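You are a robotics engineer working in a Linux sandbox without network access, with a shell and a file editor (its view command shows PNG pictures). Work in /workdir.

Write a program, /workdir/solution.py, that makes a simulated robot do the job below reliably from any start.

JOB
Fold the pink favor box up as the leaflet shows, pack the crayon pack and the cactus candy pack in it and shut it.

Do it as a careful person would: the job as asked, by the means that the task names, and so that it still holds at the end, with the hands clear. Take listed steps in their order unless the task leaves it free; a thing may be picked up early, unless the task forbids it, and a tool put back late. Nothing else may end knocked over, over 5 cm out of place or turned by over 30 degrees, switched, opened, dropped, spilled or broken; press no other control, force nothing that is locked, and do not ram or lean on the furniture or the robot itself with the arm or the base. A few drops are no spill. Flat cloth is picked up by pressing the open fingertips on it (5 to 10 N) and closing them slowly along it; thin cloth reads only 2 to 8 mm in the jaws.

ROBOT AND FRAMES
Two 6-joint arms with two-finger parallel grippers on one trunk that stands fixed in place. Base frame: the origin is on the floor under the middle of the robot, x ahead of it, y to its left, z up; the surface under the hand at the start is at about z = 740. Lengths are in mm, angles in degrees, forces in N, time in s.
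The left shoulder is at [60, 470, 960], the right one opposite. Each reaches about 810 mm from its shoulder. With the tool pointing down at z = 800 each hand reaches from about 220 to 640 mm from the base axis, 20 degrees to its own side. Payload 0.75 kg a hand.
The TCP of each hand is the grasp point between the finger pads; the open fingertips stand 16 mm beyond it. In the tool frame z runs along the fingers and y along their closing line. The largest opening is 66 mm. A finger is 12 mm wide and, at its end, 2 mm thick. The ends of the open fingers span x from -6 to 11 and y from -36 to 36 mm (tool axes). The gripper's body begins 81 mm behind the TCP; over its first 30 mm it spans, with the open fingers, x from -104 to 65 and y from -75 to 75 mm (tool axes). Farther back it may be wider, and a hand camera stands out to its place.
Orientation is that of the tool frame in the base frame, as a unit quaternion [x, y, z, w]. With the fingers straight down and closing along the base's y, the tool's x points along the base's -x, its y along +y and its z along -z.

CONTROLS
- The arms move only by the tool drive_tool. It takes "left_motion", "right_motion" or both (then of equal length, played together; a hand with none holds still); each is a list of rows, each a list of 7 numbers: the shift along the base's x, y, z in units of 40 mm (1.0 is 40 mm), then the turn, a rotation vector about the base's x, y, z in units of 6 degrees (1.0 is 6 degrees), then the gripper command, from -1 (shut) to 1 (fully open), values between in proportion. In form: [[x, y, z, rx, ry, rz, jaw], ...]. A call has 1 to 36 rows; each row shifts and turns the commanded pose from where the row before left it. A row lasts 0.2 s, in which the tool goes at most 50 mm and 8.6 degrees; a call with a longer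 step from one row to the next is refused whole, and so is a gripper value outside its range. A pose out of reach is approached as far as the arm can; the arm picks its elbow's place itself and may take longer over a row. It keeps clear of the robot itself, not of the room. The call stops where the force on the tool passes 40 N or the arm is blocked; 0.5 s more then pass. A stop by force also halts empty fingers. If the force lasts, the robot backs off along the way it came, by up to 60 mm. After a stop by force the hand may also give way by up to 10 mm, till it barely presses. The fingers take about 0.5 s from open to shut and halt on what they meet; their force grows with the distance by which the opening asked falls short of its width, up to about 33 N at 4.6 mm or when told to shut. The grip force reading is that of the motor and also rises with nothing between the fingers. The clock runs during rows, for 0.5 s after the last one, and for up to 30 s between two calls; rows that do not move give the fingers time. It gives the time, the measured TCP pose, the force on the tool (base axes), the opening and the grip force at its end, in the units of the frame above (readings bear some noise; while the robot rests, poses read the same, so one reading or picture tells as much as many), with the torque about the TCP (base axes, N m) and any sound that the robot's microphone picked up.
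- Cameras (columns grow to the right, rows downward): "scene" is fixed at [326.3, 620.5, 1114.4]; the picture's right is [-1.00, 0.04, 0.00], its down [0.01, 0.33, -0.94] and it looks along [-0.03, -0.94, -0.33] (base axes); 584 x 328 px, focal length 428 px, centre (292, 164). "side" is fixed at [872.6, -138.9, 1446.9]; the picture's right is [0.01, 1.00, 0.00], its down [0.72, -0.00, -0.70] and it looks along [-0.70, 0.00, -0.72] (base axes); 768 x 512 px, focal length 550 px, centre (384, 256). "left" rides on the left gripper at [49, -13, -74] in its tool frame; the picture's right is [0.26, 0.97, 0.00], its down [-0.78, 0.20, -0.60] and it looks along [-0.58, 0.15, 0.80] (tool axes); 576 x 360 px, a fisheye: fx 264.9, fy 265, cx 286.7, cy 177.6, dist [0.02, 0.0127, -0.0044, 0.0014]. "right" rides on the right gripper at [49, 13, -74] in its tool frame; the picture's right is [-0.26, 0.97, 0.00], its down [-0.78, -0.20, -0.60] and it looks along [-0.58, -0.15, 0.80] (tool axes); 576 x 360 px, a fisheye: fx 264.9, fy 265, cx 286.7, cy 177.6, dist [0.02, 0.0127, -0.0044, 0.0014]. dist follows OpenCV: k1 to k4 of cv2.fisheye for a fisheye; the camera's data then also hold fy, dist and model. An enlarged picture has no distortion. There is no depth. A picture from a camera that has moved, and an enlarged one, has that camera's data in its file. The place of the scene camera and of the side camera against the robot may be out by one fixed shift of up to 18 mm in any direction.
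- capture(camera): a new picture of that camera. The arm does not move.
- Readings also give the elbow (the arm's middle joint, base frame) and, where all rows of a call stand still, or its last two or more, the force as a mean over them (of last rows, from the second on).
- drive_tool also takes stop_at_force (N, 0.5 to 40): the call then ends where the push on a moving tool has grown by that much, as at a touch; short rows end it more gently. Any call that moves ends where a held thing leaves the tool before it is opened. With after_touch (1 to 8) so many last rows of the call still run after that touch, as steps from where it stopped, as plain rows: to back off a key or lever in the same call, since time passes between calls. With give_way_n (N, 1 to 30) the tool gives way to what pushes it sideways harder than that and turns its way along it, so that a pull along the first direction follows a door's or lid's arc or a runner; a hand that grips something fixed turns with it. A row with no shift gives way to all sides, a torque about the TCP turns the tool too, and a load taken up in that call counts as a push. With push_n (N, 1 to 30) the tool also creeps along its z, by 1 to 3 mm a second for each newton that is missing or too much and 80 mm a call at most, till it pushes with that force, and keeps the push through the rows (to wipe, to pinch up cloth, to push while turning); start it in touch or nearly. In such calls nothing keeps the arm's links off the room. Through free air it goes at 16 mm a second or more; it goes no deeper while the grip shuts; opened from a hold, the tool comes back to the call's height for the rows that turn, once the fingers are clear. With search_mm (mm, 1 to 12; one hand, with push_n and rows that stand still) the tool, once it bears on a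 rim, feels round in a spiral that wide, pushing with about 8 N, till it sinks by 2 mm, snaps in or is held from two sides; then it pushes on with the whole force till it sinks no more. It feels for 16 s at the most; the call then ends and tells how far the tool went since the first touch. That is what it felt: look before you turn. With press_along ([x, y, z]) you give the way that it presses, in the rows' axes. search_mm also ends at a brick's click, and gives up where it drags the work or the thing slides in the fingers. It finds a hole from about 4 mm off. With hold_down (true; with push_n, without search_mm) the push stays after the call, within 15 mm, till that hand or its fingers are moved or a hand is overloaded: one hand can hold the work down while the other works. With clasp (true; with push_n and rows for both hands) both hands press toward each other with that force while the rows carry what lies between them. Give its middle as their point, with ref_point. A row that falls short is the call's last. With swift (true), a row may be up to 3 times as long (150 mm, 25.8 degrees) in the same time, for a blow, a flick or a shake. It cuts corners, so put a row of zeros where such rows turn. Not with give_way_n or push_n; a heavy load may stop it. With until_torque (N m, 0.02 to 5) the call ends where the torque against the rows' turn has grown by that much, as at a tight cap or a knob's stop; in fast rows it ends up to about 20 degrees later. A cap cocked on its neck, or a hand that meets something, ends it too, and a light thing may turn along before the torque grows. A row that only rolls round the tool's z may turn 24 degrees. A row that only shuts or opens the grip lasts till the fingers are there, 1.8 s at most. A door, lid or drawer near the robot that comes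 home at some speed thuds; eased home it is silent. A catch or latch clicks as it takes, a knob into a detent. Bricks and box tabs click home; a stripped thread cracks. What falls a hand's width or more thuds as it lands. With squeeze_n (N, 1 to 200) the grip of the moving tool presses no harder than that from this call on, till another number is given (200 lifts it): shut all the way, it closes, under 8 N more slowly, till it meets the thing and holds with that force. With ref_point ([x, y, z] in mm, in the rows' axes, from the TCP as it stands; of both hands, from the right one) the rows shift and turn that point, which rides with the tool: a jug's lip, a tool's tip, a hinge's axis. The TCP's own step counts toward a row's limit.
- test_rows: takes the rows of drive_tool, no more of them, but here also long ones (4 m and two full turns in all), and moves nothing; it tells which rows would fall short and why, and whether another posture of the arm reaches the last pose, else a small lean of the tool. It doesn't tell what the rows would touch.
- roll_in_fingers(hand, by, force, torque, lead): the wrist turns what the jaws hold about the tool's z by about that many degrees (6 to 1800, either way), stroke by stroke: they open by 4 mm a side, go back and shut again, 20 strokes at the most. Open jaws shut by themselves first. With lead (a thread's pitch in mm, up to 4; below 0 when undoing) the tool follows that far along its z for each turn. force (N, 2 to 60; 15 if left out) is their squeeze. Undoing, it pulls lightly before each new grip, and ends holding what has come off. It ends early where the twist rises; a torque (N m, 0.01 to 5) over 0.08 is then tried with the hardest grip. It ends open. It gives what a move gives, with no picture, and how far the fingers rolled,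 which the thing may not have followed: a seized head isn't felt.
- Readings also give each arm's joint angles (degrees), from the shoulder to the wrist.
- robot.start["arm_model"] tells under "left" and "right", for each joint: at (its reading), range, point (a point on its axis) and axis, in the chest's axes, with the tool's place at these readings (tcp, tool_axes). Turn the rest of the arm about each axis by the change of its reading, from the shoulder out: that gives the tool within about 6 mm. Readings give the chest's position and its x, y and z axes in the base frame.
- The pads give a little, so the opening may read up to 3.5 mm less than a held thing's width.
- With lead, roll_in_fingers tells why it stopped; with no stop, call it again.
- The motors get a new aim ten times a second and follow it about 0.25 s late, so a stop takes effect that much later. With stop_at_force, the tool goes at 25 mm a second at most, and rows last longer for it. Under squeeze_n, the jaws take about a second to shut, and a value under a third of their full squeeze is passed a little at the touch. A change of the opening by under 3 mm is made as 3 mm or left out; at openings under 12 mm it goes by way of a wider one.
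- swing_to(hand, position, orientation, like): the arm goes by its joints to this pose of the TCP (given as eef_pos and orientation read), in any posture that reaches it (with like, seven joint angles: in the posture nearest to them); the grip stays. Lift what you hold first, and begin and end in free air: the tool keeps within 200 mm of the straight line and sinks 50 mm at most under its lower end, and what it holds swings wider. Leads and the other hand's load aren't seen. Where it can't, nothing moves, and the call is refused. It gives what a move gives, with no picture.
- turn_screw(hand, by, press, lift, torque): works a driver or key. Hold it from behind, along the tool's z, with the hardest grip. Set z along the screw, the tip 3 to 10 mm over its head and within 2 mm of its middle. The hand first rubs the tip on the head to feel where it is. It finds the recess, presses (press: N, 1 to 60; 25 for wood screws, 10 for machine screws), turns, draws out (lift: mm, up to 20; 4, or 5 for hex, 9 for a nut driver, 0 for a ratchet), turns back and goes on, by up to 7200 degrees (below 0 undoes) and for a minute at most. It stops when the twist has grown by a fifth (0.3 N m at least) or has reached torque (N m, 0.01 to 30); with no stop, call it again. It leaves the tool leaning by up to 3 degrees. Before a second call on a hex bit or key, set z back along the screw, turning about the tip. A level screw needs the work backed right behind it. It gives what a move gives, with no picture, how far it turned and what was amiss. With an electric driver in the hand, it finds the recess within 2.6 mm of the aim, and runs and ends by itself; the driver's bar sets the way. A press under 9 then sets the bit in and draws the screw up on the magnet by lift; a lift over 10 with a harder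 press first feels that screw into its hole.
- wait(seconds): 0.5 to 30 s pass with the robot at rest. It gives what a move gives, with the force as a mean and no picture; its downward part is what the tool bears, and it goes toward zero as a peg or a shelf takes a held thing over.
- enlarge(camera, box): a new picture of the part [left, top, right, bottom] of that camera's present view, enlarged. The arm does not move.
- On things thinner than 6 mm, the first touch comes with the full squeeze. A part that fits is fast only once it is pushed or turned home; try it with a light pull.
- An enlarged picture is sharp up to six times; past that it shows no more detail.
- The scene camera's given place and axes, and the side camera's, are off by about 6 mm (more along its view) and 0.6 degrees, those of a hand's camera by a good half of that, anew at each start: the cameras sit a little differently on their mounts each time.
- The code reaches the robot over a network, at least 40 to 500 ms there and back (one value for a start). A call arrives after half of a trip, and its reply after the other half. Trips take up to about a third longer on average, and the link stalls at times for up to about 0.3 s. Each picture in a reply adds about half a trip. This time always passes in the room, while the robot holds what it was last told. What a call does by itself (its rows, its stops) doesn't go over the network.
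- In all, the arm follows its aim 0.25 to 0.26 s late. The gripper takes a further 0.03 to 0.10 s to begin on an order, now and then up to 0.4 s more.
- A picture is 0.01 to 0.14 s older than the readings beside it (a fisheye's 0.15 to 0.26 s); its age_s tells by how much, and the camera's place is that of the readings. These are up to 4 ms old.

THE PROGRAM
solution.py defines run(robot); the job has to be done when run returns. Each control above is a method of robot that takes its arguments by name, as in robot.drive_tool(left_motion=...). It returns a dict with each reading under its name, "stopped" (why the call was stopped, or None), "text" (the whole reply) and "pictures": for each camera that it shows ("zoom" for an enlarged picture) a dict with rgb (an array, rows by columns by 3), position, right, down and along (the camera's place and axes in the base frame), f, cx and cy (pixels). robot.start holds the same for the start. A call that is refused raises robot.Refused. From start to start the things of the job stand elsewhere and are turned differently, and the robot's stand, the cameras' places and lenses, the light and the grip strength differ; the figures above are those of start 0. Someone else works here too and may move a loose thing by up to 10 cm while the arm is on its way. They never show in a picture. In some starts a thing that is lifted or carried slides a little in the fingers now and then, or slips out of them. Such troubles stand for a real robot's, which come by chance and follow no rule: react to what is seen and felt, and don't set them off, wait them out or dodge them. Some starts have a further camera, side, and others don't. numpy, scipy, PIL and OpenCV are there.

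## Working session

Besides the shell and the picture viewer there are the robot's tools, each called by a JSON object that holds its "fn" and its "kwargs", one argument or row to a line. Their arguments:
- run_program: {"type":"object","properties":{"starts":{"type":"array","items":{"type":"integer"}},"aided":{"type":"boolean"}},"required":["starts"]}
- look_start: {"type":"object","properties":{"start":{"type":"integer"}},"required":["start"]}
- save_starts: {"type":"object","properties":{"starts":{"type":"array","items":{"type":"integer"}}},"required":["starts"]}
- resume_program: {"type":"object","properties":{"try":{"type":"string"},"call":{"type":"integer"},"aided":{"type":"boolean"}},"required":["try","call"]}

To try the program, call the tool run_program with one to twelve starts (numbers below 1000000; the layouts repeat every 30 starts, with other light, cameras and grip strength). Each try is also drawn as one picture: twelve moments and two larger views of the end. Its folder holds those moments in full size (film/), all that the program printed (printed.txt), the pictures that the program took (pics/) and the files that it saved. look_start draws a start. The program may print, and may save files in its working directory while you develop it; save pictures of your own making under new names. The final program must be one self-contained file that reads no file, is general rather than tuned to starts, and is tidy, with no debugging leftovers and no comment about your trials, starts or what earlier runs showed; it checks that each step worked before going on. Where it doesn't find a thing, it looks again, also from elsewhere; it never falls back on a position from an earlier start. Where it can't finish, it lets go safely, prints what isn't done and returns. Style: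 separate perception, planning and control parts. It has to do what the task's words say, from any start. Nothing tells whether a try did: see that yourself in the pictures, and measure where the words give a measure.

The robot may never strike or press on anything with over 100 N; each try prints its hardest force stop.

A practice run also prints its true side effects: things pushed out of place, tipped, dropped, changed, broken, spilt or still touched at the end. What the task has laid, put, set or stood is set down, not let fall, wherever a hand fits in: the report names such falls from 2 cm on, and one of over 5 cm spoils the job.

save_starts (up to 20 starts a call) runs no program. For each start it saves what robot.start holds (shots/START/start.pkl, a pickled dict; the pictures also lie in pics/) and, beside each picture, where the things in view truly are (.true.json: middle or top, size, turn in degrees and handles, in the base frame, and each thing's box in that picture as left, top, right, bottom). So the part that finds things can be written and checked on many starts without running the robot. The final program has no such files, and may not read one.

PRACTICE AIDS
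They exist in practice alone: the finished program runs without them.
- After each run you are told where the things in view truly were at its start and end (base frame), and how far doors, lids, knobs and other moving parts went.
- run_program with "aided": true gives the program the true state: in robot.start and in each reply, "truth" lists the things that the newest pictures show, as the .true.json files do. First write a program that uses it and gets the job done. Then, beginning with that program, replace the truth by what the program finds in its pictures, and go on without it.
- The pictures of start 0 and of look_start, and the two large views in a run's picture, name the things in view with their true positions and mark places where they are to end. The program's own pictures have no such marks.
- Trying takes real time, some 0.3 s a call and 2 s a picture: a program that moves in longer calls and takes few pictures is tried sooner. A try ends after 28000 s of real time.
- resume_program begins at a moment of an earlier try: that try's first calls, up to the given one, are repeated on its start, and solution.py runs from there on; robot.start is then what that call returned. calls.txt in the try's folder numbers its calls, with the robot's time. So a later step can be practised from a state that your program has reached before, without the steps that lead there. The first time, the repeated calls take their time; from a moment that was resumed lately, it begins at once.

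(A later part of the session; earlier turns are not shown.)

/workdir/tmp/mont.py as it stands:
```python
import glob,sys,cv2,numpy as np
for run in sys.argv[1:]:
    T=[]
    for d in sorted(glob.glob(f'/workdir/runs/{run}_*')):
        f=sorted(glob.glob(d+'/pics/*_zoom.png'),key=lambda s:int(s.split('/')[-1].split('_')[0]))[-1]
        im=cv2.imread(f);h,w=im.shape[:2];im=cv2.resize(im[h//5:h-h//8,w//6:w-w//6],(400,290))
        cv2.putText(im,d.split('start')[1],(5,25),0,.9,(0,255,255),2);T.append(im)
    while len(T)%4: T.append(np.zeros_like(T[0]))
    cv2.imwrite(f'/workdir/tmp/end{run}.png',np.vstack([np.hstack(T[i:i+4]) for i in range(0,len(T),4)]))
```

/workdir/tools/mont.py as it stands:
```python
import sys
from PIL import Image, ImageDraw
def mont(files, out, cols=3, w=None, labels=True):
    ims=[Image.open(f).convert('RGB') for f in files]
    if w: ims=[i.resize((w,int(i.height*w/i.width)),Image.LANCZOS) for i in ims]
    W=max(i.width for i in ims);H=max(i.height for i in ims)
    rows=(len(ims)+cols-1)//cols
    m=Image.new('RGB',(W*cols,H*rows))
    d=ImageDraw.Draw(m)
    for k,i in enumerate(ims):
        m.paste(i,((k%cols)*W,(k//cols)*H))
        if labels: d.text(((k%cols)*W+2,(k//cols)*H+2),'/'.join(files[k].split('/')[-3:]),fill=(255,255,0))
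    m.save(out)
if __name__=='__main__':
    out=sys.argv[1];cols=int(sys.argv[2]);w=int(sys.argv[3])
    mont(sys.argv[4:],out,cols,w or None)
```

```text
truly, at the start (base frame, mm): pink favor box middle [339.0, -16.0, 741.0], turned -123.0 degrees; crayon pack middle [413.0, 227.0, 749.0], turned 138.0 degrees; pink favor box inside top [343.0, -18.0, 743.0], turned -123.0 degrees; cactus candy pack middle [371.0, -355.0, 750.0], turned -174.0 degrees; pink favor box right back ear middle [349.0, -153.0, 741.0], turned to 0.0 degrees (shut 90.0, open 0.0); pink favor box right lid wing middle [427.0, -188.0, 741.0], turned to 0.0 degrees (shut 90.0, open 0.0); pink favor box left front ear middle [329.0, 121.0, 741.0], turned to -0.0 degrees (shut 90.0, open 0.0); pink favor box back wall middle [410.0, -61.0, 741.0], turned to -0.0 degrees (shut 90.0, open 0.0); pink favor box right outer wall middle [276.0, -113.0, 741.0], turned to -0.0 degrees (shut 90.0, open 0.0); pink favor box lid middle [479.0, -106.0, 741.0], turned to -0.0 degrees (shut 90.0, open 0.0); pink favor box right wall top middle [259.0, -139.0, 741.0], turned to 0.0 degrees (shut 90.0, open 0.0); pink favor box left outer wall middle [402.0, 82.0, 741.0], turned to -0.0 degrees (shut 90.0, open 0.0); pink favor box left wall top middle [419.0, 108.0, 741.0], turned to 0.0 degrees (shut 90.0, open 0.0); pink favor box right inner wall middle [243.0, -164.0, 741.0], turned to 0.0 degrees (shut 90.0, open 0.0); pink favor box front wall middle [269.0, 30.0, 741.0], turned to 0.0 degrees (shut 90.0, open 0.0); pink favor box left inner wall middle [435.0, 133.0, 741.0], turned to 0.0 degrees (shut 90.0, open 0.0)
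truly, at the end (base frame, mm): pink favor box middle [377.0, -2.0, 741.0], turned -91.0 degrees; crayon pack middle [377.0, 30.0, 752.0], turned 178.0 degrees; pink favor box inside top [381.0, -2.0, 743.0], turned -91.0 degrees; cactus candy pack middle [377.0, -32.0, 753.0], turned 179.0 degrees; pink favor box left wall top middle [378.0, 83.0, 796.0], turned to 92.3 degrees (shut 90.0, open 0.0); pink favor box right wall top middle [375.0, -87.0, 796.0], turned to 93.6 degrees (shut 90.0, open 0.0); pink favor box left outer wall middle [378.0, 86.0, 769.0], turned to 89.5 degrees (shut 90.0, open 0.0); pink favor box right outer wall middle [375.0, -91.0, 769.0], turned to 89.5 degrees (shut 90.0, open 0.0); pink favor box left front ear middle [346.0, 84.0, 768.0], turned to 89.5 degrees (shut 90.0, open 0.0); pink favor box left inner wall middle [378.0, 79.0, 769.0], turned to 87.0 degrees (shut 90.0, open 0.0); pink favor box right front ear middle [343.0, -87.0, 768.0], turned to 89.5 degrees (shut 90.0, open 0.0); pink favor box right inner wall middle [375.0, -83.0, 769.0], turned to 85.6 degrees (shut 90.0, open 0.0); pink favor box left lid wing middle [378.0, 70.0, 775.0], turned to 103.3 degrees (shut 90.0, open 0.0); pink favor box right back ear middle [406.0, -88.0, 767.0], turned to 89.5 degrees (shut 90.0, open 0.0); pink favor box right lid wing middle [375.0, -74.0, 775.0], turned to 103.3 degrees (shut 90.0, open 0.0); pink favor box left back ear middle [409.0, 82.0, 767.0], turned to 89.5 degrees (shut 90.0, open 0.0)
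truly, parts that move: pink favor box right back ear turns from 90 (shut) to 0 (open) degrees: 0 at the start, 0 to 172 on the way, 89.5 at the end; pink favor box right lid wing turns from 90 (shut) to 0 (open) degrees: 0 at the start, 0 to 172 on the way, 103.3 at the end; pink favor box left front ear turns from 90 (shut) to 0 (open) degrees: -0 at the start, -28.5 to 172 on the way, 89.5 at the end; pink favor box back wall turns from 90 (shut) to 0 (open) degrees: -0 at the start, -0 to 97.3 on the way, 91.2 at the end; pink favor box right outer wall turns from 90 (shut) to 0 (open) degrees: -0 at the start, -0 to 90.8 on the way, 89.5 at the end; pink favor box lid turns from 90 (shut) to 0 (open) degrees: -0 at the start, -2.2 to 91.3 on the way, 91.3 at the end; pink favor box right wall top turns from 90 (shut) to 0 (open) degrees: 0 at the start, 0 to 98.6 on the way, 93.6 at the end; pink favor box left outer wall turns from 90 (shut) to 0 (open) degrees: -0 at the start, -0 to 90.5 on the way, 89.5 at the end

start 126: the program ran to its end; ended at 665 s after 387 calls; force stops 0; side effects: none; picture: runs/083_start126/film.png
truly, at the start (base frame, mm): pink favor box middle [281.0, -145.0, 741.0], turned -76.0 degrees; crayon pack middle [309.0, 192.0, 749.0], turned 128.0 degrees; pink favor box inside top [285.0, -144.0, 743.0], turned -76.0 degrees; cactus candy pack middle [394.0, -356.0, 750.0], turned -167.0 degrees; pink favor box left back ear middle [335.0, -19.0, 741.0], turned to 0.0 degrees (shut 90.0, open 0.0); pink favor box left lid wing middle [421.0, -11.0, 741.0], turned to 0.0 degrees (shut 90.0, open 0.0); pink favor box left wall top middle [246.0, -2.0, 741.0], turned to 0.0 degrees (shut 90.0, open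 0.0); pink favor box left inner wall middle [239.0, 27.0, 741.0], turned to 0.0 degrees (shut 90.0, open 0.0); pink favor box left outer wall middle [254.0, -32.0, 741.0], turned to -0.0 degrees (shut 90.0, open 0.0); pink favor box back wall middle [363.0, -125.0, 741.0], turned to -0.0 degrees (shut 90.0, open 0.0); pink favor box lid middle [443.0, -105.0, 741.0], turned to -0.0 degrees (shut 90.0, open 0.0); pink favor box right inner wall middle [323.0, -317.0, 741.0], turned to 0.0 degrees (shut 90.0, open 0.0); pink favor box right wall top middle [316.0, -288.0, 741.0], turned to 0.0 degrees (shut 90.0, open 0.0); pink favor box left front ear middle [175.0, -58.0, 741.0], turned to -0.0 degrees (shut 90.0, open 0.0); pink favor box tuck flap middle [519.0, -87.0, 741.0], turned to -0.0 degrees (shut 90.0, open 0.0); pink favor box right back ear middle [388.0, -232.0, 741.0], turned to 0.0 degrees (shut 90.0, open 0.0)
truly, at the end (base frame, mm): pink favor box middle [388.0, 1.0, 741.0], turned -86.0 degrees; crayon pack middle [390.0, 37.0, 752.0], turned -176.0 degrees; pink favor box inside top [392.0, 1.0, 743.0], turned -86.0 degrees; cactus candy pack middle [396.0, -27.0, 753.0], turned 4.0 degrees; pink favor box right wall top middle [393.0, -84.0, 796.0], turned to 93.6 degrees (shut 90.0, open 0.0); pink favor box left wall top middle [383.0, 86.0, 796.0], turned to 91.5 degrees (shut 90.0, open 0.0); pink favor box right outer wall middle [393.0, -87.0, 769.0], turned to 89.5 degrees (shut 90.0, open 0.0); pink favor box left outer wall middle [382.0, 89.0, 769.0], turned to 89.5 degrees (shut 90.0, open 0.0); pink favor box right front ear middle [361.0, -86.0, 768.0], turned to 89.5 degrees (shut 90.0, open 0.0); pink favor box right inner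 wall middle [393.0, -80.0, 769.0], turned to 85.7 degrees (shut 90.0, open 0.0); pink favor box left inner wall middle [383.0, 82.0, 769.0], turned to 87.8 degrees (shut 90.0, open 0.0); pink favor box left front ear middle [351.0, 84.0, 768.0], turned to 89.5 degrees (shut 90.0, open 0.0); pink favor box left back ear middle [414.0, 88.0, 767.0], turned to 89.5 degrees (shut 90.0, open 0.0); pink favor box right lid wing middle [392.0, -71.0, 775.0], turned to 103.3 degrees (shut 90.0, open 0.0); pink favor box left lid wing middle [383.0, 73.0, 775.0], turned to 103.3 degrees (shut 90.0, open 0.0); pink favor box right back ear middle [424.0, -82.0, 767.0], turned to 89.5 degrees (shut 90.0, open 0.0)
truly, parts that move: pink favor box left back ear turns from 90 (shut) to 0 (open) degrees: 0 at the start, 0 to 172 on the way, 89.5 at the end; pink favor box left lid wing turns from 90 (shut) to 0 (open) degrees: 0 at the start, 0 to 172 on the way, 103.3 at the end; pink favor box left wall top turns from 90 (shut) to 0 (open) degrees: 0 at the start, 0 to 98.1 on the way, 91.5 at the end; pink favor box left inner wall turns from 90 (shut) to 0 (open) degrees: 0 at the start, 0 to 108.3 on the way, 87.8 at the end; pink favor box left outer wall turns from 90 (shut) to 0 (open) degrees: -0 at the start, -0 to 90.5 on the way, 89.5 at the end; pink favor box back wall turns from 90 (shut) to 0 (open) degrees: -0 at the start, -0 to 93.8 on the way, 91.3 at the end; pink favor box lid turns from 90 (shut) to 0 (open) degrees: -0 at the start, -2.5 to 91.2 on the way, 91.2 at the end; pink favor box right inner wall turns from 90 (shut) to 0 (open) degrees: 0 at the start, 0 to 110.5 on the way, 85.7 at the end

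start 148: the program ran to its end; ended at 690 s after 426 calls; force stops 0; side effects: none; picture: runs/083_start148/film.png
truly, at the start (base frame, mm): pink favor box middle [382.0, 2.0, 741.0], turned -117.0 degrees; crayon pack middle [587.0, 220.0, 749.0], turned -23.0 degrees; pink favor box inside top [385.0, 0.0, 743.0], turned -117.0 degrees; cactus candy pack middle [356.0, -297.0, 750.0], turned 163.0 degrees; pink favor box right back ear middle [405.0, -133.0, 741.0], turned to 0.0 degrees (shut 90.0, open 0.0); pink favor box right inner wall middle [301.0, -155.0, 741.0], turned to 0.0 degrees (shut 90.0, open 0.0); pink favor box right wall top middle [315.0, -129.0, 741.0], turned to 0.0 degrees (shut 90.0, open 0.0); pink favor box right outer wall middle [329.0, -101.0, 741.0], turned to -0.0 degrees (shut 90.0, open 0.0); pink favor box right lid wing middle [487.0, -161.0, 741.0], turned to 0.0 degrees (shut 90.0, open 0.0); pink favor box left front ear middle [358.0, 138.0, 741.0], turned to -0.0 degrees (shut 90.0, open 0.0); pink favor box back wall middle [457.0, -36.0, 741.0], turned to -0.0 degrees (shut 90.0, open 0.0); pink favor box right front ear middle [258.0, -58.0, 741.0], turned to -0.0 degrees (shut 90.0, open 0.0); pink favor box front wall middle [307.0, 40.0, 741.0], turned to 0.0 degrees (shut 90.0, open 0.0); pink favor box lid middle [530.0, -74.0, 741.0], turned to -0.0 degrees (shut 90.0, open 0.0); pink favor box left outer wall middle [435.0, 105.0, 741.0], turned to -0.0 degrees (shut 90.0, open 0.0); pink favor box left wall top middle [449.0, 133.0, 741.0], turned to 0.0 degrees (shut 90.0, open 0.0)
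truly, at the end (base frame, mm): pink favor box middle [366.0, -8.0, 741.0], turned -92.0 degrees; crayon pack middle [368.0, 22.0, 752.0], turned -3.0 degrees; pink favor box inside top [370.0, -9.0, 743.0], turned -92.0 degrees; cactus candy pack middle [365.0, -39.0, 753.0], turned 178.0 degrees; pink favor box right wall top middle [363.0, -94.0, 796.0], turned to 93.6 degrees (shut 90.0, open 0.0); pink favor box left wall top middle [369.0, 77.0, 796.0], turned to 92.0 degrees (shut 90.0, open 0.0); pink favor box right outer wall middle [363.0, -97.0, 769.0], turned to 89.5 degrees (shut 90.0, open 0.0); pink favor box left outer wall middle [369.0, 80.0, 769.0], turned to 89.5 degrees (shut 90.0, open 0.0); pink favor box left front ear middle [337.0, 78.0, 768.0], turned to 89.5 degrees (shut 90.0, open 0.0); pink favor box right inner wall middle [363.0, -90.0, 769.0], turned to 85.7 degrees (shut 90.0, open 0.0); pink favor box right front ear middle [331.0, -92.0, 768.0], turned to 89.5 degrees (shut 90.0, open 0.0); pink favor box left inner wall middle [369.0, 73.0, 769.0], turned to 87.2 degrees (shut 90.0, open 0.0); pink favor box right back ear middle [394.0, -95.0, 767.0], turned to 89.5 degrees (shut 90.0, open 0.0); pink favor box right lid wing middle [364.0, -81.0, 775.0], turned to 103.3 degrees (shut 90.0, open 0.0); pink favor box left lid wing middle [369.0, 64.0, 775.0], turned to 103.3 degrees (shut 90.0, open 0.0); pink favor box left back ear middle [400.0, 76.0, 767.0], turned to 89.5 degrees (shut 90.0, open 0.0)
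truly, parts that move: pink favor box right back ear turns from 90 (shut) to 0 (open) degrees: 0 at the start, 0 to 172 on the way, 89.5 at the end; pink favor box right inner wall turns from 90 (shut) to 0 (open) degrees: 0 at the start, -0.1 to 110.1 on the way, 85.7 at the end; pink favor box right wall top turns from 90 (shut) to 0 (open) degrees: 0 at the start, 0 to 98.6 on the way, 93.6 at the end; pink favor box right outer wall turns from 90 (shut) to 0 (open) degrees: -0 at the start, -0 to 90.8 on the way, 89.5 at the end; pink favor box right lid wing turns from 90 (shut) to 0 (open) degrees: 0 at the start, 0 to 172 on the way, 103.3 at the end; pink favor box left front ear turns from 90 (shut) to 0 (open) degrees: -0 at the start, -32.7 to 172 on the way, 89.5 at the end; pink favor box back wall turns from 90 (shut) to 0 (open) degrees: -0 at the start, -0 to 93.2 on the way, 91.1 at the end; pink favor box right front ear turns from 90 (shut) to 0 (open) degrees: -0 at the start, -32.7 to 172 on the way, 89.5 at the end

start 110: the program ran to its end; ended at 610 s after 376 calls; force stops 0; side effects: none; picture: runs/083_start110/film.png
truly, at the start (base frame, mm): pink favor box middle [249.0, -76.0, 741.0], turned -79.0 degrees; crayon pack middle [492.0, 111.0, 749.0], turned 97.0 degrees; pink favor box inside top [253.0, -75.0, 743.0], turned -79.0 degrees; cactus candy pack middle [447.0, -375.0, 750.0], turned -16.0 degrees; pink favor box left back ear middle [308.0, 48.0, 741.0], turned to 0.0 degrees (shut 90.0, open 0.0); pink favor box left lid wing middle [394.0, 52.0, 741.0], turned to 0.0 degrees (shut 90.0, open 0.0); pink favor box left outer wall middle [226.0, 38.0, 741.0], turned to -0.0 degrees (shut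 90.0, open 0.0); pink favor box left wall top middle [220.0, 68.0, 741.0], turned to 0.0 degrees (shut 90.0, open 0.0); pink favor box left inner wall middle [214.0, 98.0, 741.0], turned to 0.0 degrees (shut 90.0, open 0.0); pink favor box back wall middle [331.0, -59.0, 741.0], turned to -0.0 degrees (shut 90.0, open 0.0); pink favor box lid middle [412.0, -43.0, 741.0], turned to -0.0 degrees (shut 90.0, open 0.0); pink favor box right lid wing middle [432.0, -138.0, 741.0], turned to 0.0 degrees (shut 90.0, open 0.0); pink favor box right back ear middle [351.0, -167.0, 741.0], turned to 0.0 degrees (shut 90.0, open 0.0); pink favor box right inner wall middle [284.0, -250.0, 741.0], turned to 0.0 degrees (shut 90.0, open 0.0); pink favor box tuck flap middle [489.0, -28.0, 741.0], turned to -0.0 degrees (shut 90.0, open 0.0); pink favor box right wall top middle [278.0, -220.0, 741.0], turned to 0.0 degrees (shut 90.0, open 0.0)
truly, at the end (base frame, mm): pink favor box middle [374.0, -5.0, 741.0], turned -89.0 degrees; crayon pack middle [373.0, 27.0, 752.0], turned -180.0 degrees; pink favor box inside top [378.0, -5.0, 743.0], turned -89.0 degrees; cactus candy pack middle [378.0, -36.0, 753.0], turned 0.0 degrees; pink favor box right wall top middle [375.0, -91.0, 796.0], turned to 93.6 degrees (shut 90.0, open 0.0); pink favor box left wall top middle [373.0, 80.0, 796.0], turned to 92.2 degrees (shut 90.0, open 0.0); pink favor box right outer wall middle [375.0, -94.0, 769.0], turned to 89.5 degrees (shut 90.0, open 0.0); pink favor box left outer wall middle [373.0, 83.0, 769.0], turned to 89.5 degrees (shut 90.0, open 0.0); pink favor box right front ear middle [343.0, -91.0, 768.0], turned to 89.5 degrees (shut 90.0, open 0.0); pink favor box right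 inner wall middle [375.0, -87.0, 769.0], turned to 85.7 degrees (shut 90.0, open 0.0); pink favor box left inner wall middle [373.0, 76.0, 769.0], turned to 87.0 degrees (shut 90.0, open 0.0); pink favor box right lid wing middle [375.0, -78.0, 775.0], turned to 103.3 degrees (shut 90.0, open 0.0); pink favor box right back ear middle [406.0, -90.0, 767.0], turned to 89.5 degrees (shut 90.0, open 0.0); pink favor box left lid wing middle [373.0, 67.0, 775.0], turned to 103.3 degrees (shut 90.0, open 0.0); pink favor box left back ear middle [404.0, 80.0, 767.0], turned to 89.5 degrees (shut 90.0, open 0.0); pink favor box lid middle [374.0, -5.0, 794.0], turned to 91.3 degrees (shut 90.0, open 0.0)
truly, parts that move: pink favor box left back ear turns from 90 (shut) to 0 (open) degrees: 0 at the start, 0 to 172 on the way, 89.5 at the end; pink favor box left lid wing turns from 90 (shut) to 0 (open) degrees: 0 at the start, 0 to 172 on the way, 103.3 at the end; pink favor box left outer wall turns from 90 (shut) to 0 (open) degrees: -0 at the start, -0 to 90.5 on the way, 89.5 at the end; pink favor box left wall top turns from 90 (shut) to 0 (open) degrees: 0 at the start, 0 to 98 on the way, 92.2 at the end; pink favor box left inner wall turns from 90 (shut) to 0 (open) degrees: 0 at the start, 0 to 110.6 on the way, 87 at the end; pink favor box back wall turns from 90 (shut) to 0 (open) degrees: -0 at the start, -0 to 91.7 on the way, 91.1 at the end; pink favor box lid turns from 90 (shut) to 0 (open) degrees: -0 at the start, -1.3 to 91.3 on the way, 91.3 at the end; pink favor box right lid wing turns from 90 (shut) to 0 (open) degrees: 0 at the start, 0 to 172 on the way, 103.3 at the end

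start 113: the program ran to its end; ended at 759 s after 413 calls; force stops 0; side effects: none; picture: runs/083_start113/film.png
truly, at the start (base frame, mm): pink favor box middle [336.0, 76.0, 741.0], turned -75.0 degrees; crayon pack middle [544.0, 397.0, 749.0], turned -135.0 degrees; pink favor box inside top [340.0, 77.0, 743.0], turned -75.0 degrees; cactus candy pack middle [347.0, -194.0, 750.0], turned -178.0 degrees; pink favor box right wall top middle [374.0, -66.0, 741.0], turned to 0.0 degrees (shut 90.0, open 0.0); pink favor box right outer wall middle [366.0, -36.0, 741.0], turned to -0.0 degrees (shut 90.0, open 0.0); pink favor box right inner wall middle [382.0, -96.0, 741.0], turned to 0.0 degrees (shut 90.0, open 0.0); pink favor box right front ear middle [285.0, -52.0, 741.0], turned to -0.0 degrees (shut 90.0, open 0.0); pink favor box right back ear middle [445.0, -9.0, 741.0], turned to 0.0 degrees (shut 90.0, open 0.0); pink favor box left back ear middle [387.0, 203.0, 741.0], turned to 0.0 degrees (shut 90.0, open 0.0); pink favor box front wall middle [255.0, 54.0, 741.0], turned to 0.0 degrees (shut 90.0, open 0.0); pink favor box left wall top middle [298.0, 217.0, 741.0], turned to 0.0 degrees (shut 90.0, open 0.0); pink favor box left outer wall middle [306.0, 188.0, 741.0], turned to -0.0 degrees (shut 90.0, open 0.0); pink favor box left inner wall middle [290.0, 247.0, 741.0], turned to 0.0 degrees (shut 90.0, open 0.0); pink favor box back wall middle [417.0, 97.0, 741.0], turned to -0.0 degrees (shut 90.0, open 0.0); pink favor box left lid wing middle [473.0, 213.0, 741.0], turned to 0.0 degrees (shut 90.0, open 0.0)
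truly, at the end (base frame, mm): pink favor box middle [372.0, -2.0, 741.0], turned -90.0 degrees; crayon pack middle [375.0, 31.0, 752.0], turned 179.0 degrees; pink favor box inside top [376.0, -2.0, 743.0], turned -90.0 degrees; cactus candy pack middle [373.0, -31.0, 753.0], turned -179.0 degrees; pink favor box right wall top middle [372.0, -87.0, 796.0], turned to 93.6 degrees (shut 90.0, open 0.0); pink favor box left wall top middle [372.0, 84.0, 796.0], turned to 92.5 degrees (shut 90.0, open 0.0); pink favor box right outer wall middle [372.0, -90.0, 769.0], turned to 89.5 degrees (shut 90.0, open 0.0); pink favor box left outer wall middle [372.0, 87.0, 769.0], turned to 89.5 degrees (shut 90.0, open 0.0); pink favor box right front ear middle [340.0, -87.0, 768.0], turned to 89.5 degrees (shut 90.0, open 0.0); pink favor box left front ear middle [340.0, 84.0, 768.0], turned to 89.5 degrees (shut 90.0, open 0.0); pink favor box right inner wall middle [372.0, -83.0, 769.0], turned to 85.6 degrees (shut 90.0, open 0.0); pink favor box left inner wall middle [372.0, 80.0, 769.0], turned to 86.7 degrees (shut 90.0, open 0.0); pink favor box right lid wing middle [372.0, -74.0, 775.0], turned to 103.3 degrees (shut 90.0, open 0.0); pink favor box right back ear middle [403.0, -87.0, 767.0], turned to 89.5 degrees (shut 90.0, open 0.0); pink favor box left lid wing middle [372.0, 71.0, 775.0], turned to 103.3 degrees (shut 90.0, open 0.0); pink favor box left back ear middle [403.0, 84.0, 767.0], turned to 89.5 degrees (shut 90.0, open 0.0)
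truly, parts that move: pink favor box right wall top turns from 90 (shut) to 0 (open) degrees: 0 at the start, 0 to 98.6 on the way, 93.6 at the end; pink favor box right outer wall turns from 90 (shut) to 0 (open) degrees: -0 at the start, -0 to 90.8 on the way, 89.5 at the end; pink favor box right inner wall turns from 90 (shut) to 0 (open) degrees: 0 at the start, 0 to 110.1 on the way, 85.6 at the end; pink favor box right front ear turns from 90 (shut) to 0 (open) degrees: -0 at the start, -31.9 to 172 on the way, 89.5 at the end; pink favor box right back ear turns from 90 (shut) to 0 (open) degrees: 0 at the start, 0 to 172 on the way, 89.5 at the end; pink favor box left back ear turns from 90 (shut) to 0 (open) degrees: 0 at the start, 0 to 172 on the way, 89.5 at the end; pink favor box front wall turns from 90 (shut) to 0 (open) degrees: 0 at the start, 0 to 147.8 on the way, 89.2 at the end; pink favor box left wall top turns from 90 (shut) to 0 (open) degrees: 0 at the start, 0 to 97.9 on the way, 92.5 at the end

start 114: the program ran to its end; ended at 751 s after 429 calls; force stops 0; side effects: none; picture: runs/083_start114/film.png
truly, at the start (base frame, mm): pink favor box middle [339.0, -63.0, 741.0], turned -66.0 degrees; crayon pack middle [383.0, 141.0, 749.0], turned 19.0 degrees; pink favor box inside top [343.0, -61.0, 743.0], turned -66.0 degrees; cactus candy pack middle [452.0, -317.0, 750.0], turned 180.0 degrees; pink favor box left outer wall middle [293.0, 43.0, 741.0], turned to -0.0 degrees (shut 90.0, open 0.0); pink favor box left wall top middle [280.0, 71.0, 741.0], turned to 0.0 degrees (shut 90.0, open 0.0); pink favor box left inner wall middle [268.0, 99.0, 741.0], turned to 0.0 degrees (shut 90.0, open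 0.0); pink favor box left back ear middle [371.0, 71.0, 741.0], turned to 0.0 degrees (shut 90.0, open 0.0); pink favor box left front ear middle [219.0, 4.0, 741.0], turned to -0.0 degrees (shut 90.0, open 0.0); pink favor box right front ear middle [308.0, -197.0, 741.0], turned to -0.0 degrees (shut 90.0, open 0.0); pink favor box right inner wall middle [411.0, -225.0, 741.0], turned to 0.0 degrees (shut 90.0, open 0.0); pink favor box right wall top middle [399.0, -197.0, 741.0], turned to 0.0 degrees (shut 90.0, open 0.0); pink favor box right outer wall middle [386.0, -169.0, 741.0], turned to -0.0 degrees (shut 90.0, open 0.0); pink favor box back wall middle [416.0, -29.0, 741.0], turned to -0.0 degrees (shut 90.0, open 0.0); pink favor box front wall middle [263.0, -97.0, 741.0], turned to 0.0 degrees (shut 90.0, open 0.0); pink favor box left lid wing middle [454.0, 94.0, 741.0], turned to 0.0 degrees (shut 90.0, open 0.0)
truly, at the end (base frame, mm): pink favor box middle [374.0, -11.0, 741.0], turned -87.0 degrees; crayon pack middle [375.0, 24.0, 752.0], turned 2.0 degrees; pink favor box inside top [378.0, -10.0, 743.0], turned -87.0 degrees; cactus candy pack middle [379.0, -40.0, 753.0], turned -176.0 degrees; pink favor box left wall top middle [369.0, 74.0, 796.0], turned to 92.4 degrees (shut 90.0, open 0.0); pink favor box right wall top middle [379.0, -96.0, 796.0], turned to 93.5 degrees (shut 90.0, open 0.0); pink favor box left outer wall middle [369.0, 78.0, 769.0], turned to 89.5 degrees (shut 90.0, open 0.0); pink favor box right outer wall middle [380.0, -99.0, 769.0], turned to 89.5 degrees (shut 90.0, open 0.0); pink favor box right front ear middle [347.0, -98.0, 768.0], turned to 89.5 degrees (shut 90.0, open 0.0); pink favor box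 left inner wall middle [370.0, 71.0, 769.0], turned to 86.9 degrees (shut 90.0, open 0.0); pink favor box right inner wall middle [379.0, -92.0, 769.0], turned to 85.8 degrees (shut 90.0, open 0.0); pink favor box left front ear middle [337.0, 72.0, 768.0], turned to 89.5 degrees (shut 90.0, open 0.0); pink favor box left back ear middle [400.0, 76.0, 767.0], turned to 89.5 degrees (shut 90.0, open 0.0); pink favor box left lid wing middle [370.0, 62.0, 775.0], turned to 103.3 degrees (shut 90.0, open 0.0); pink favor box right lid wing middle [379.0, -83.0, 775.0], turned to 103.3 degrees (shut 90.0, open 0.0); pink favor box right back ear middle [411.0, -94.0, 767.0], turned to 89.5 degrees (shut 90.0, open 0.0)
truly, parts that move: pink favor box left outer wall turns from 90 (shut) to 0 (open) degrees: -0 at the start, -0 to 90.5 on the way, 89.5 at the end; pink favor box left wall top turns from 90 (shut) to 0 (open) degrees: 0 at the start, 0 to 98.1 on the way, 92.4 at the end; pink favor box left inner wall turns from 90 (shut) to 0 (open) degrees: 0 at the start, 0 to 110.2 on the way, 86.9 at the end; pink favor box left back ear turns from 90 (shut) to 0 (open) degrees: 0 at the start, 0 to 172 on the way, 89.5 at the end; pink favor box left front ear turns from 90 (shut) to 0 (open) degrees: -0 at the start, -30.3 to 172 on the way, 89.5 at the end; pink favor box right front ear turns from 90 (shut) to 0 (open) degrees: -0 at the start, -30.3 to 172 on the way, 89.5 at the end; pink favor box right inner wall turns from 90 (shut) to 0 (open) degrees: 0 at the start, -0.1 to 111.3 on the way, 85.8 at the end; pink favor box right wall top turns from 90 (shut) to 0 (open) degrees: 0 at the start, 0 to 98.5 on the way, 93.5 at the end

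start 119: the program ran to its end; ended at 676 s after 408 calls; force stops 0; side effects: none; picture: runs/083_start119/film.png
truly, at the start (base frame, mm): pink favor box middle [391.0, -27.0, 741.0], turned -57.0 degrees; crayon pack middle [551.0, 326.0, 749.0], turned 90.0 degrees; pink favor box inside top [394.0, -25.0, 743.0], turned -57.0 degrees; cactus candy pack middle [339.0, -284.0, 750.0], turned 113.0 degrees; pink favor box right front ear middle [381.0, -164.0, 741.0], turned to -0.0 degrees (shut 90.0, open 0.0); pink favor box front wall middle [320.0, -73.0, 741.0], turned to 0.0 degrees (shut 90.0, open 0.0); pink favor box left wall top middle [310.0, 96.0, 741.0], turned to 0.0 degrees (shut 90.0, open 0.0); pink favor box left outer wall middle [327.0, 70.0, 741.0], turned to -0.0 degrees (shut 90.0, open 0.0); pink favor box left inner wall middle [294.0, 121.0, 741.0], turned to 0.0 degrees (shut 90.0, open 0.0); pink favor box left back ear middle [400.0, 110.0, 741.0], turned to 0.0 degrees (shut 90.0, open 0.0); pink favor box right outer wall middle [454.0, -124.0, 741.0], turned to -0.0 degrees (shut 90.0, open 0.0); pink favor box left front ear middle [261.0, 20.0, 741.0], turned to -0.0 degrees (shut 90.0, open 0.0); pink favor box right wall top middle [471.0, -150.0, 741.0], turned to 0.0 degrees (shut 90.0, open 0.0); pink favor box right inner wall middle [487.0, -176.0, 741.0], turned to 0.0 degrees (shut 90.0, open 0.0); pink favor box left lid wing middle [478.0, 146.0, 741.0], turned to 0.0 degrees (shut 90.0, open 0.0); pink favor box back wall middle [461.0, 19.0, 741.0], turned to -0.0 degrees (shut 90.0, open 0.0)
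truly, at the end (base frame, mm): pink favor box middle [378.0, 3.0, 741.0], turned -89.0 degrees; crayon pack middle [376.0, 38.0, 752.0], turned 1.0 degrees; pink favor box inside top [382.0, 3.0, 743.0], turned -89.0 degrees; cactus candy pack middle [381.0, -26.0, 753.0], turned -178.0 degrees; pink favor box right wall top middle [380.0, -83.0, 796.0], turned to 93.6 degrees (shut 90.0, open 0.0); pink favor box left wall top middle [376.0, 88.0, 796.0], turned to 92.0 degrees (shut 90.0, open 0.0); pink favor box right outer wall middle [380.0, -86.0, 769.0], turned to 89.5 degrees (shut 90.0, open 0.0); pink favor box left outer wall middle [376.0, 91.0, 769.0], turned to 89.5 degrees (shut 90.0, open 0.0); pink favor box right front ear middle [347.0, -83.0, 768.0], turned to 89.5 degrees (shut 90.0, open 0.0); pink favor box right inner wall middle [379.0, -79.0, 769.0], turned to 85.7 degrees (shut 90.0, open 0.0); pink favor box left front ear middle [344.0, 87.0, 768.0], turned to 89.5 degrees (shut 90.0, open 0.0); pink favor box left inner wall middle [376.0, 84.0, 769.0], turned to 87.3 degrees (shut 90.0, open 0.0); pink favor box right lid wing middle [379.0, -70.0, 775.0], turned to 103.3 degrees (shut 90.0, open 0.0); pink favor box right back ear middle [411.0, -82.0, 767.0], turned to 89.5 degrees (shut 90.0, open 0.0); pink favor box left lid wing middle [376.0, 75.0, 775.0], turned to 103.3 degrees (shut 90.0, open 0.0); pink favor box left back ear middle [407.0, 88.0, 767.0], turned to 89.5 degrees (shut 90.0, open 0.0)
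truly, parts that move: pink favor box right front ear turns from 90 (shut) to 0 (open) degrees: -0 at the start, -27.9 to 172 on the way, 89.5 at the end; pink favor box front wall turns from 90 (shut) to 0 (open) degrees: 0 at the start, 0 to 146.9 on the way, 89.1 at the end; pink favor box left wall top turns from 90 (shut) to 0 (open) degrees: 0 at the start, 0 to 98.1 on the way, 92 at the end; pink favor box left outer wall turns from 90 (shut) to 0 (open) degrees: -0 at the start, -0 to 90.5 on the way, 89.5 at the end; pink favor box left inner wall turns from 90 (shut) to 0 (open) degrees: 0 at the start, 0 to 110.5 on the way, 87.3 at the end; pink favor box left back ear turns from 90 (shut) to 0 (open) degrees: 0 at the start, 0 to 172 on the way, 89.5 at the end; pink favor box right outer wall turns from 90 (shut) to 0 (open) degrees: -0 at the start, -0 to 90.8 on the way, 89.5 at the end; pink favor box left front ear turns from 90 (shut) to 0 (open) degrees: -0 at the start, -27.9 to 172 on the way, 89.5 at the end
```

```bash
cd /workdir && wc -c runs/083_*/printed.txt; cat runs/083_*/printed.txt; python3 tmp/mont.py 083; cmp solution.py tmp/solution083.py && echo same
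```

```text
0 runs/083_start100/printed.txt
0 runs/083_start101/printed.txt
0 runs/083_start104/printed.txt
0 runs/083_start107/printed.txt
0 runs/083_start110/printed.txt
0 runs/083_start113/printed.txt
0 runs/083_start114/printed.txt
0 runs/083_start119/printed.txt
0 runs/083_start126/printed.txt
0 runs/083_start148/printed.txt
0 runs/083_start92/printed.txt
0 runs/083_start95/printed.txt
0 total
same
```

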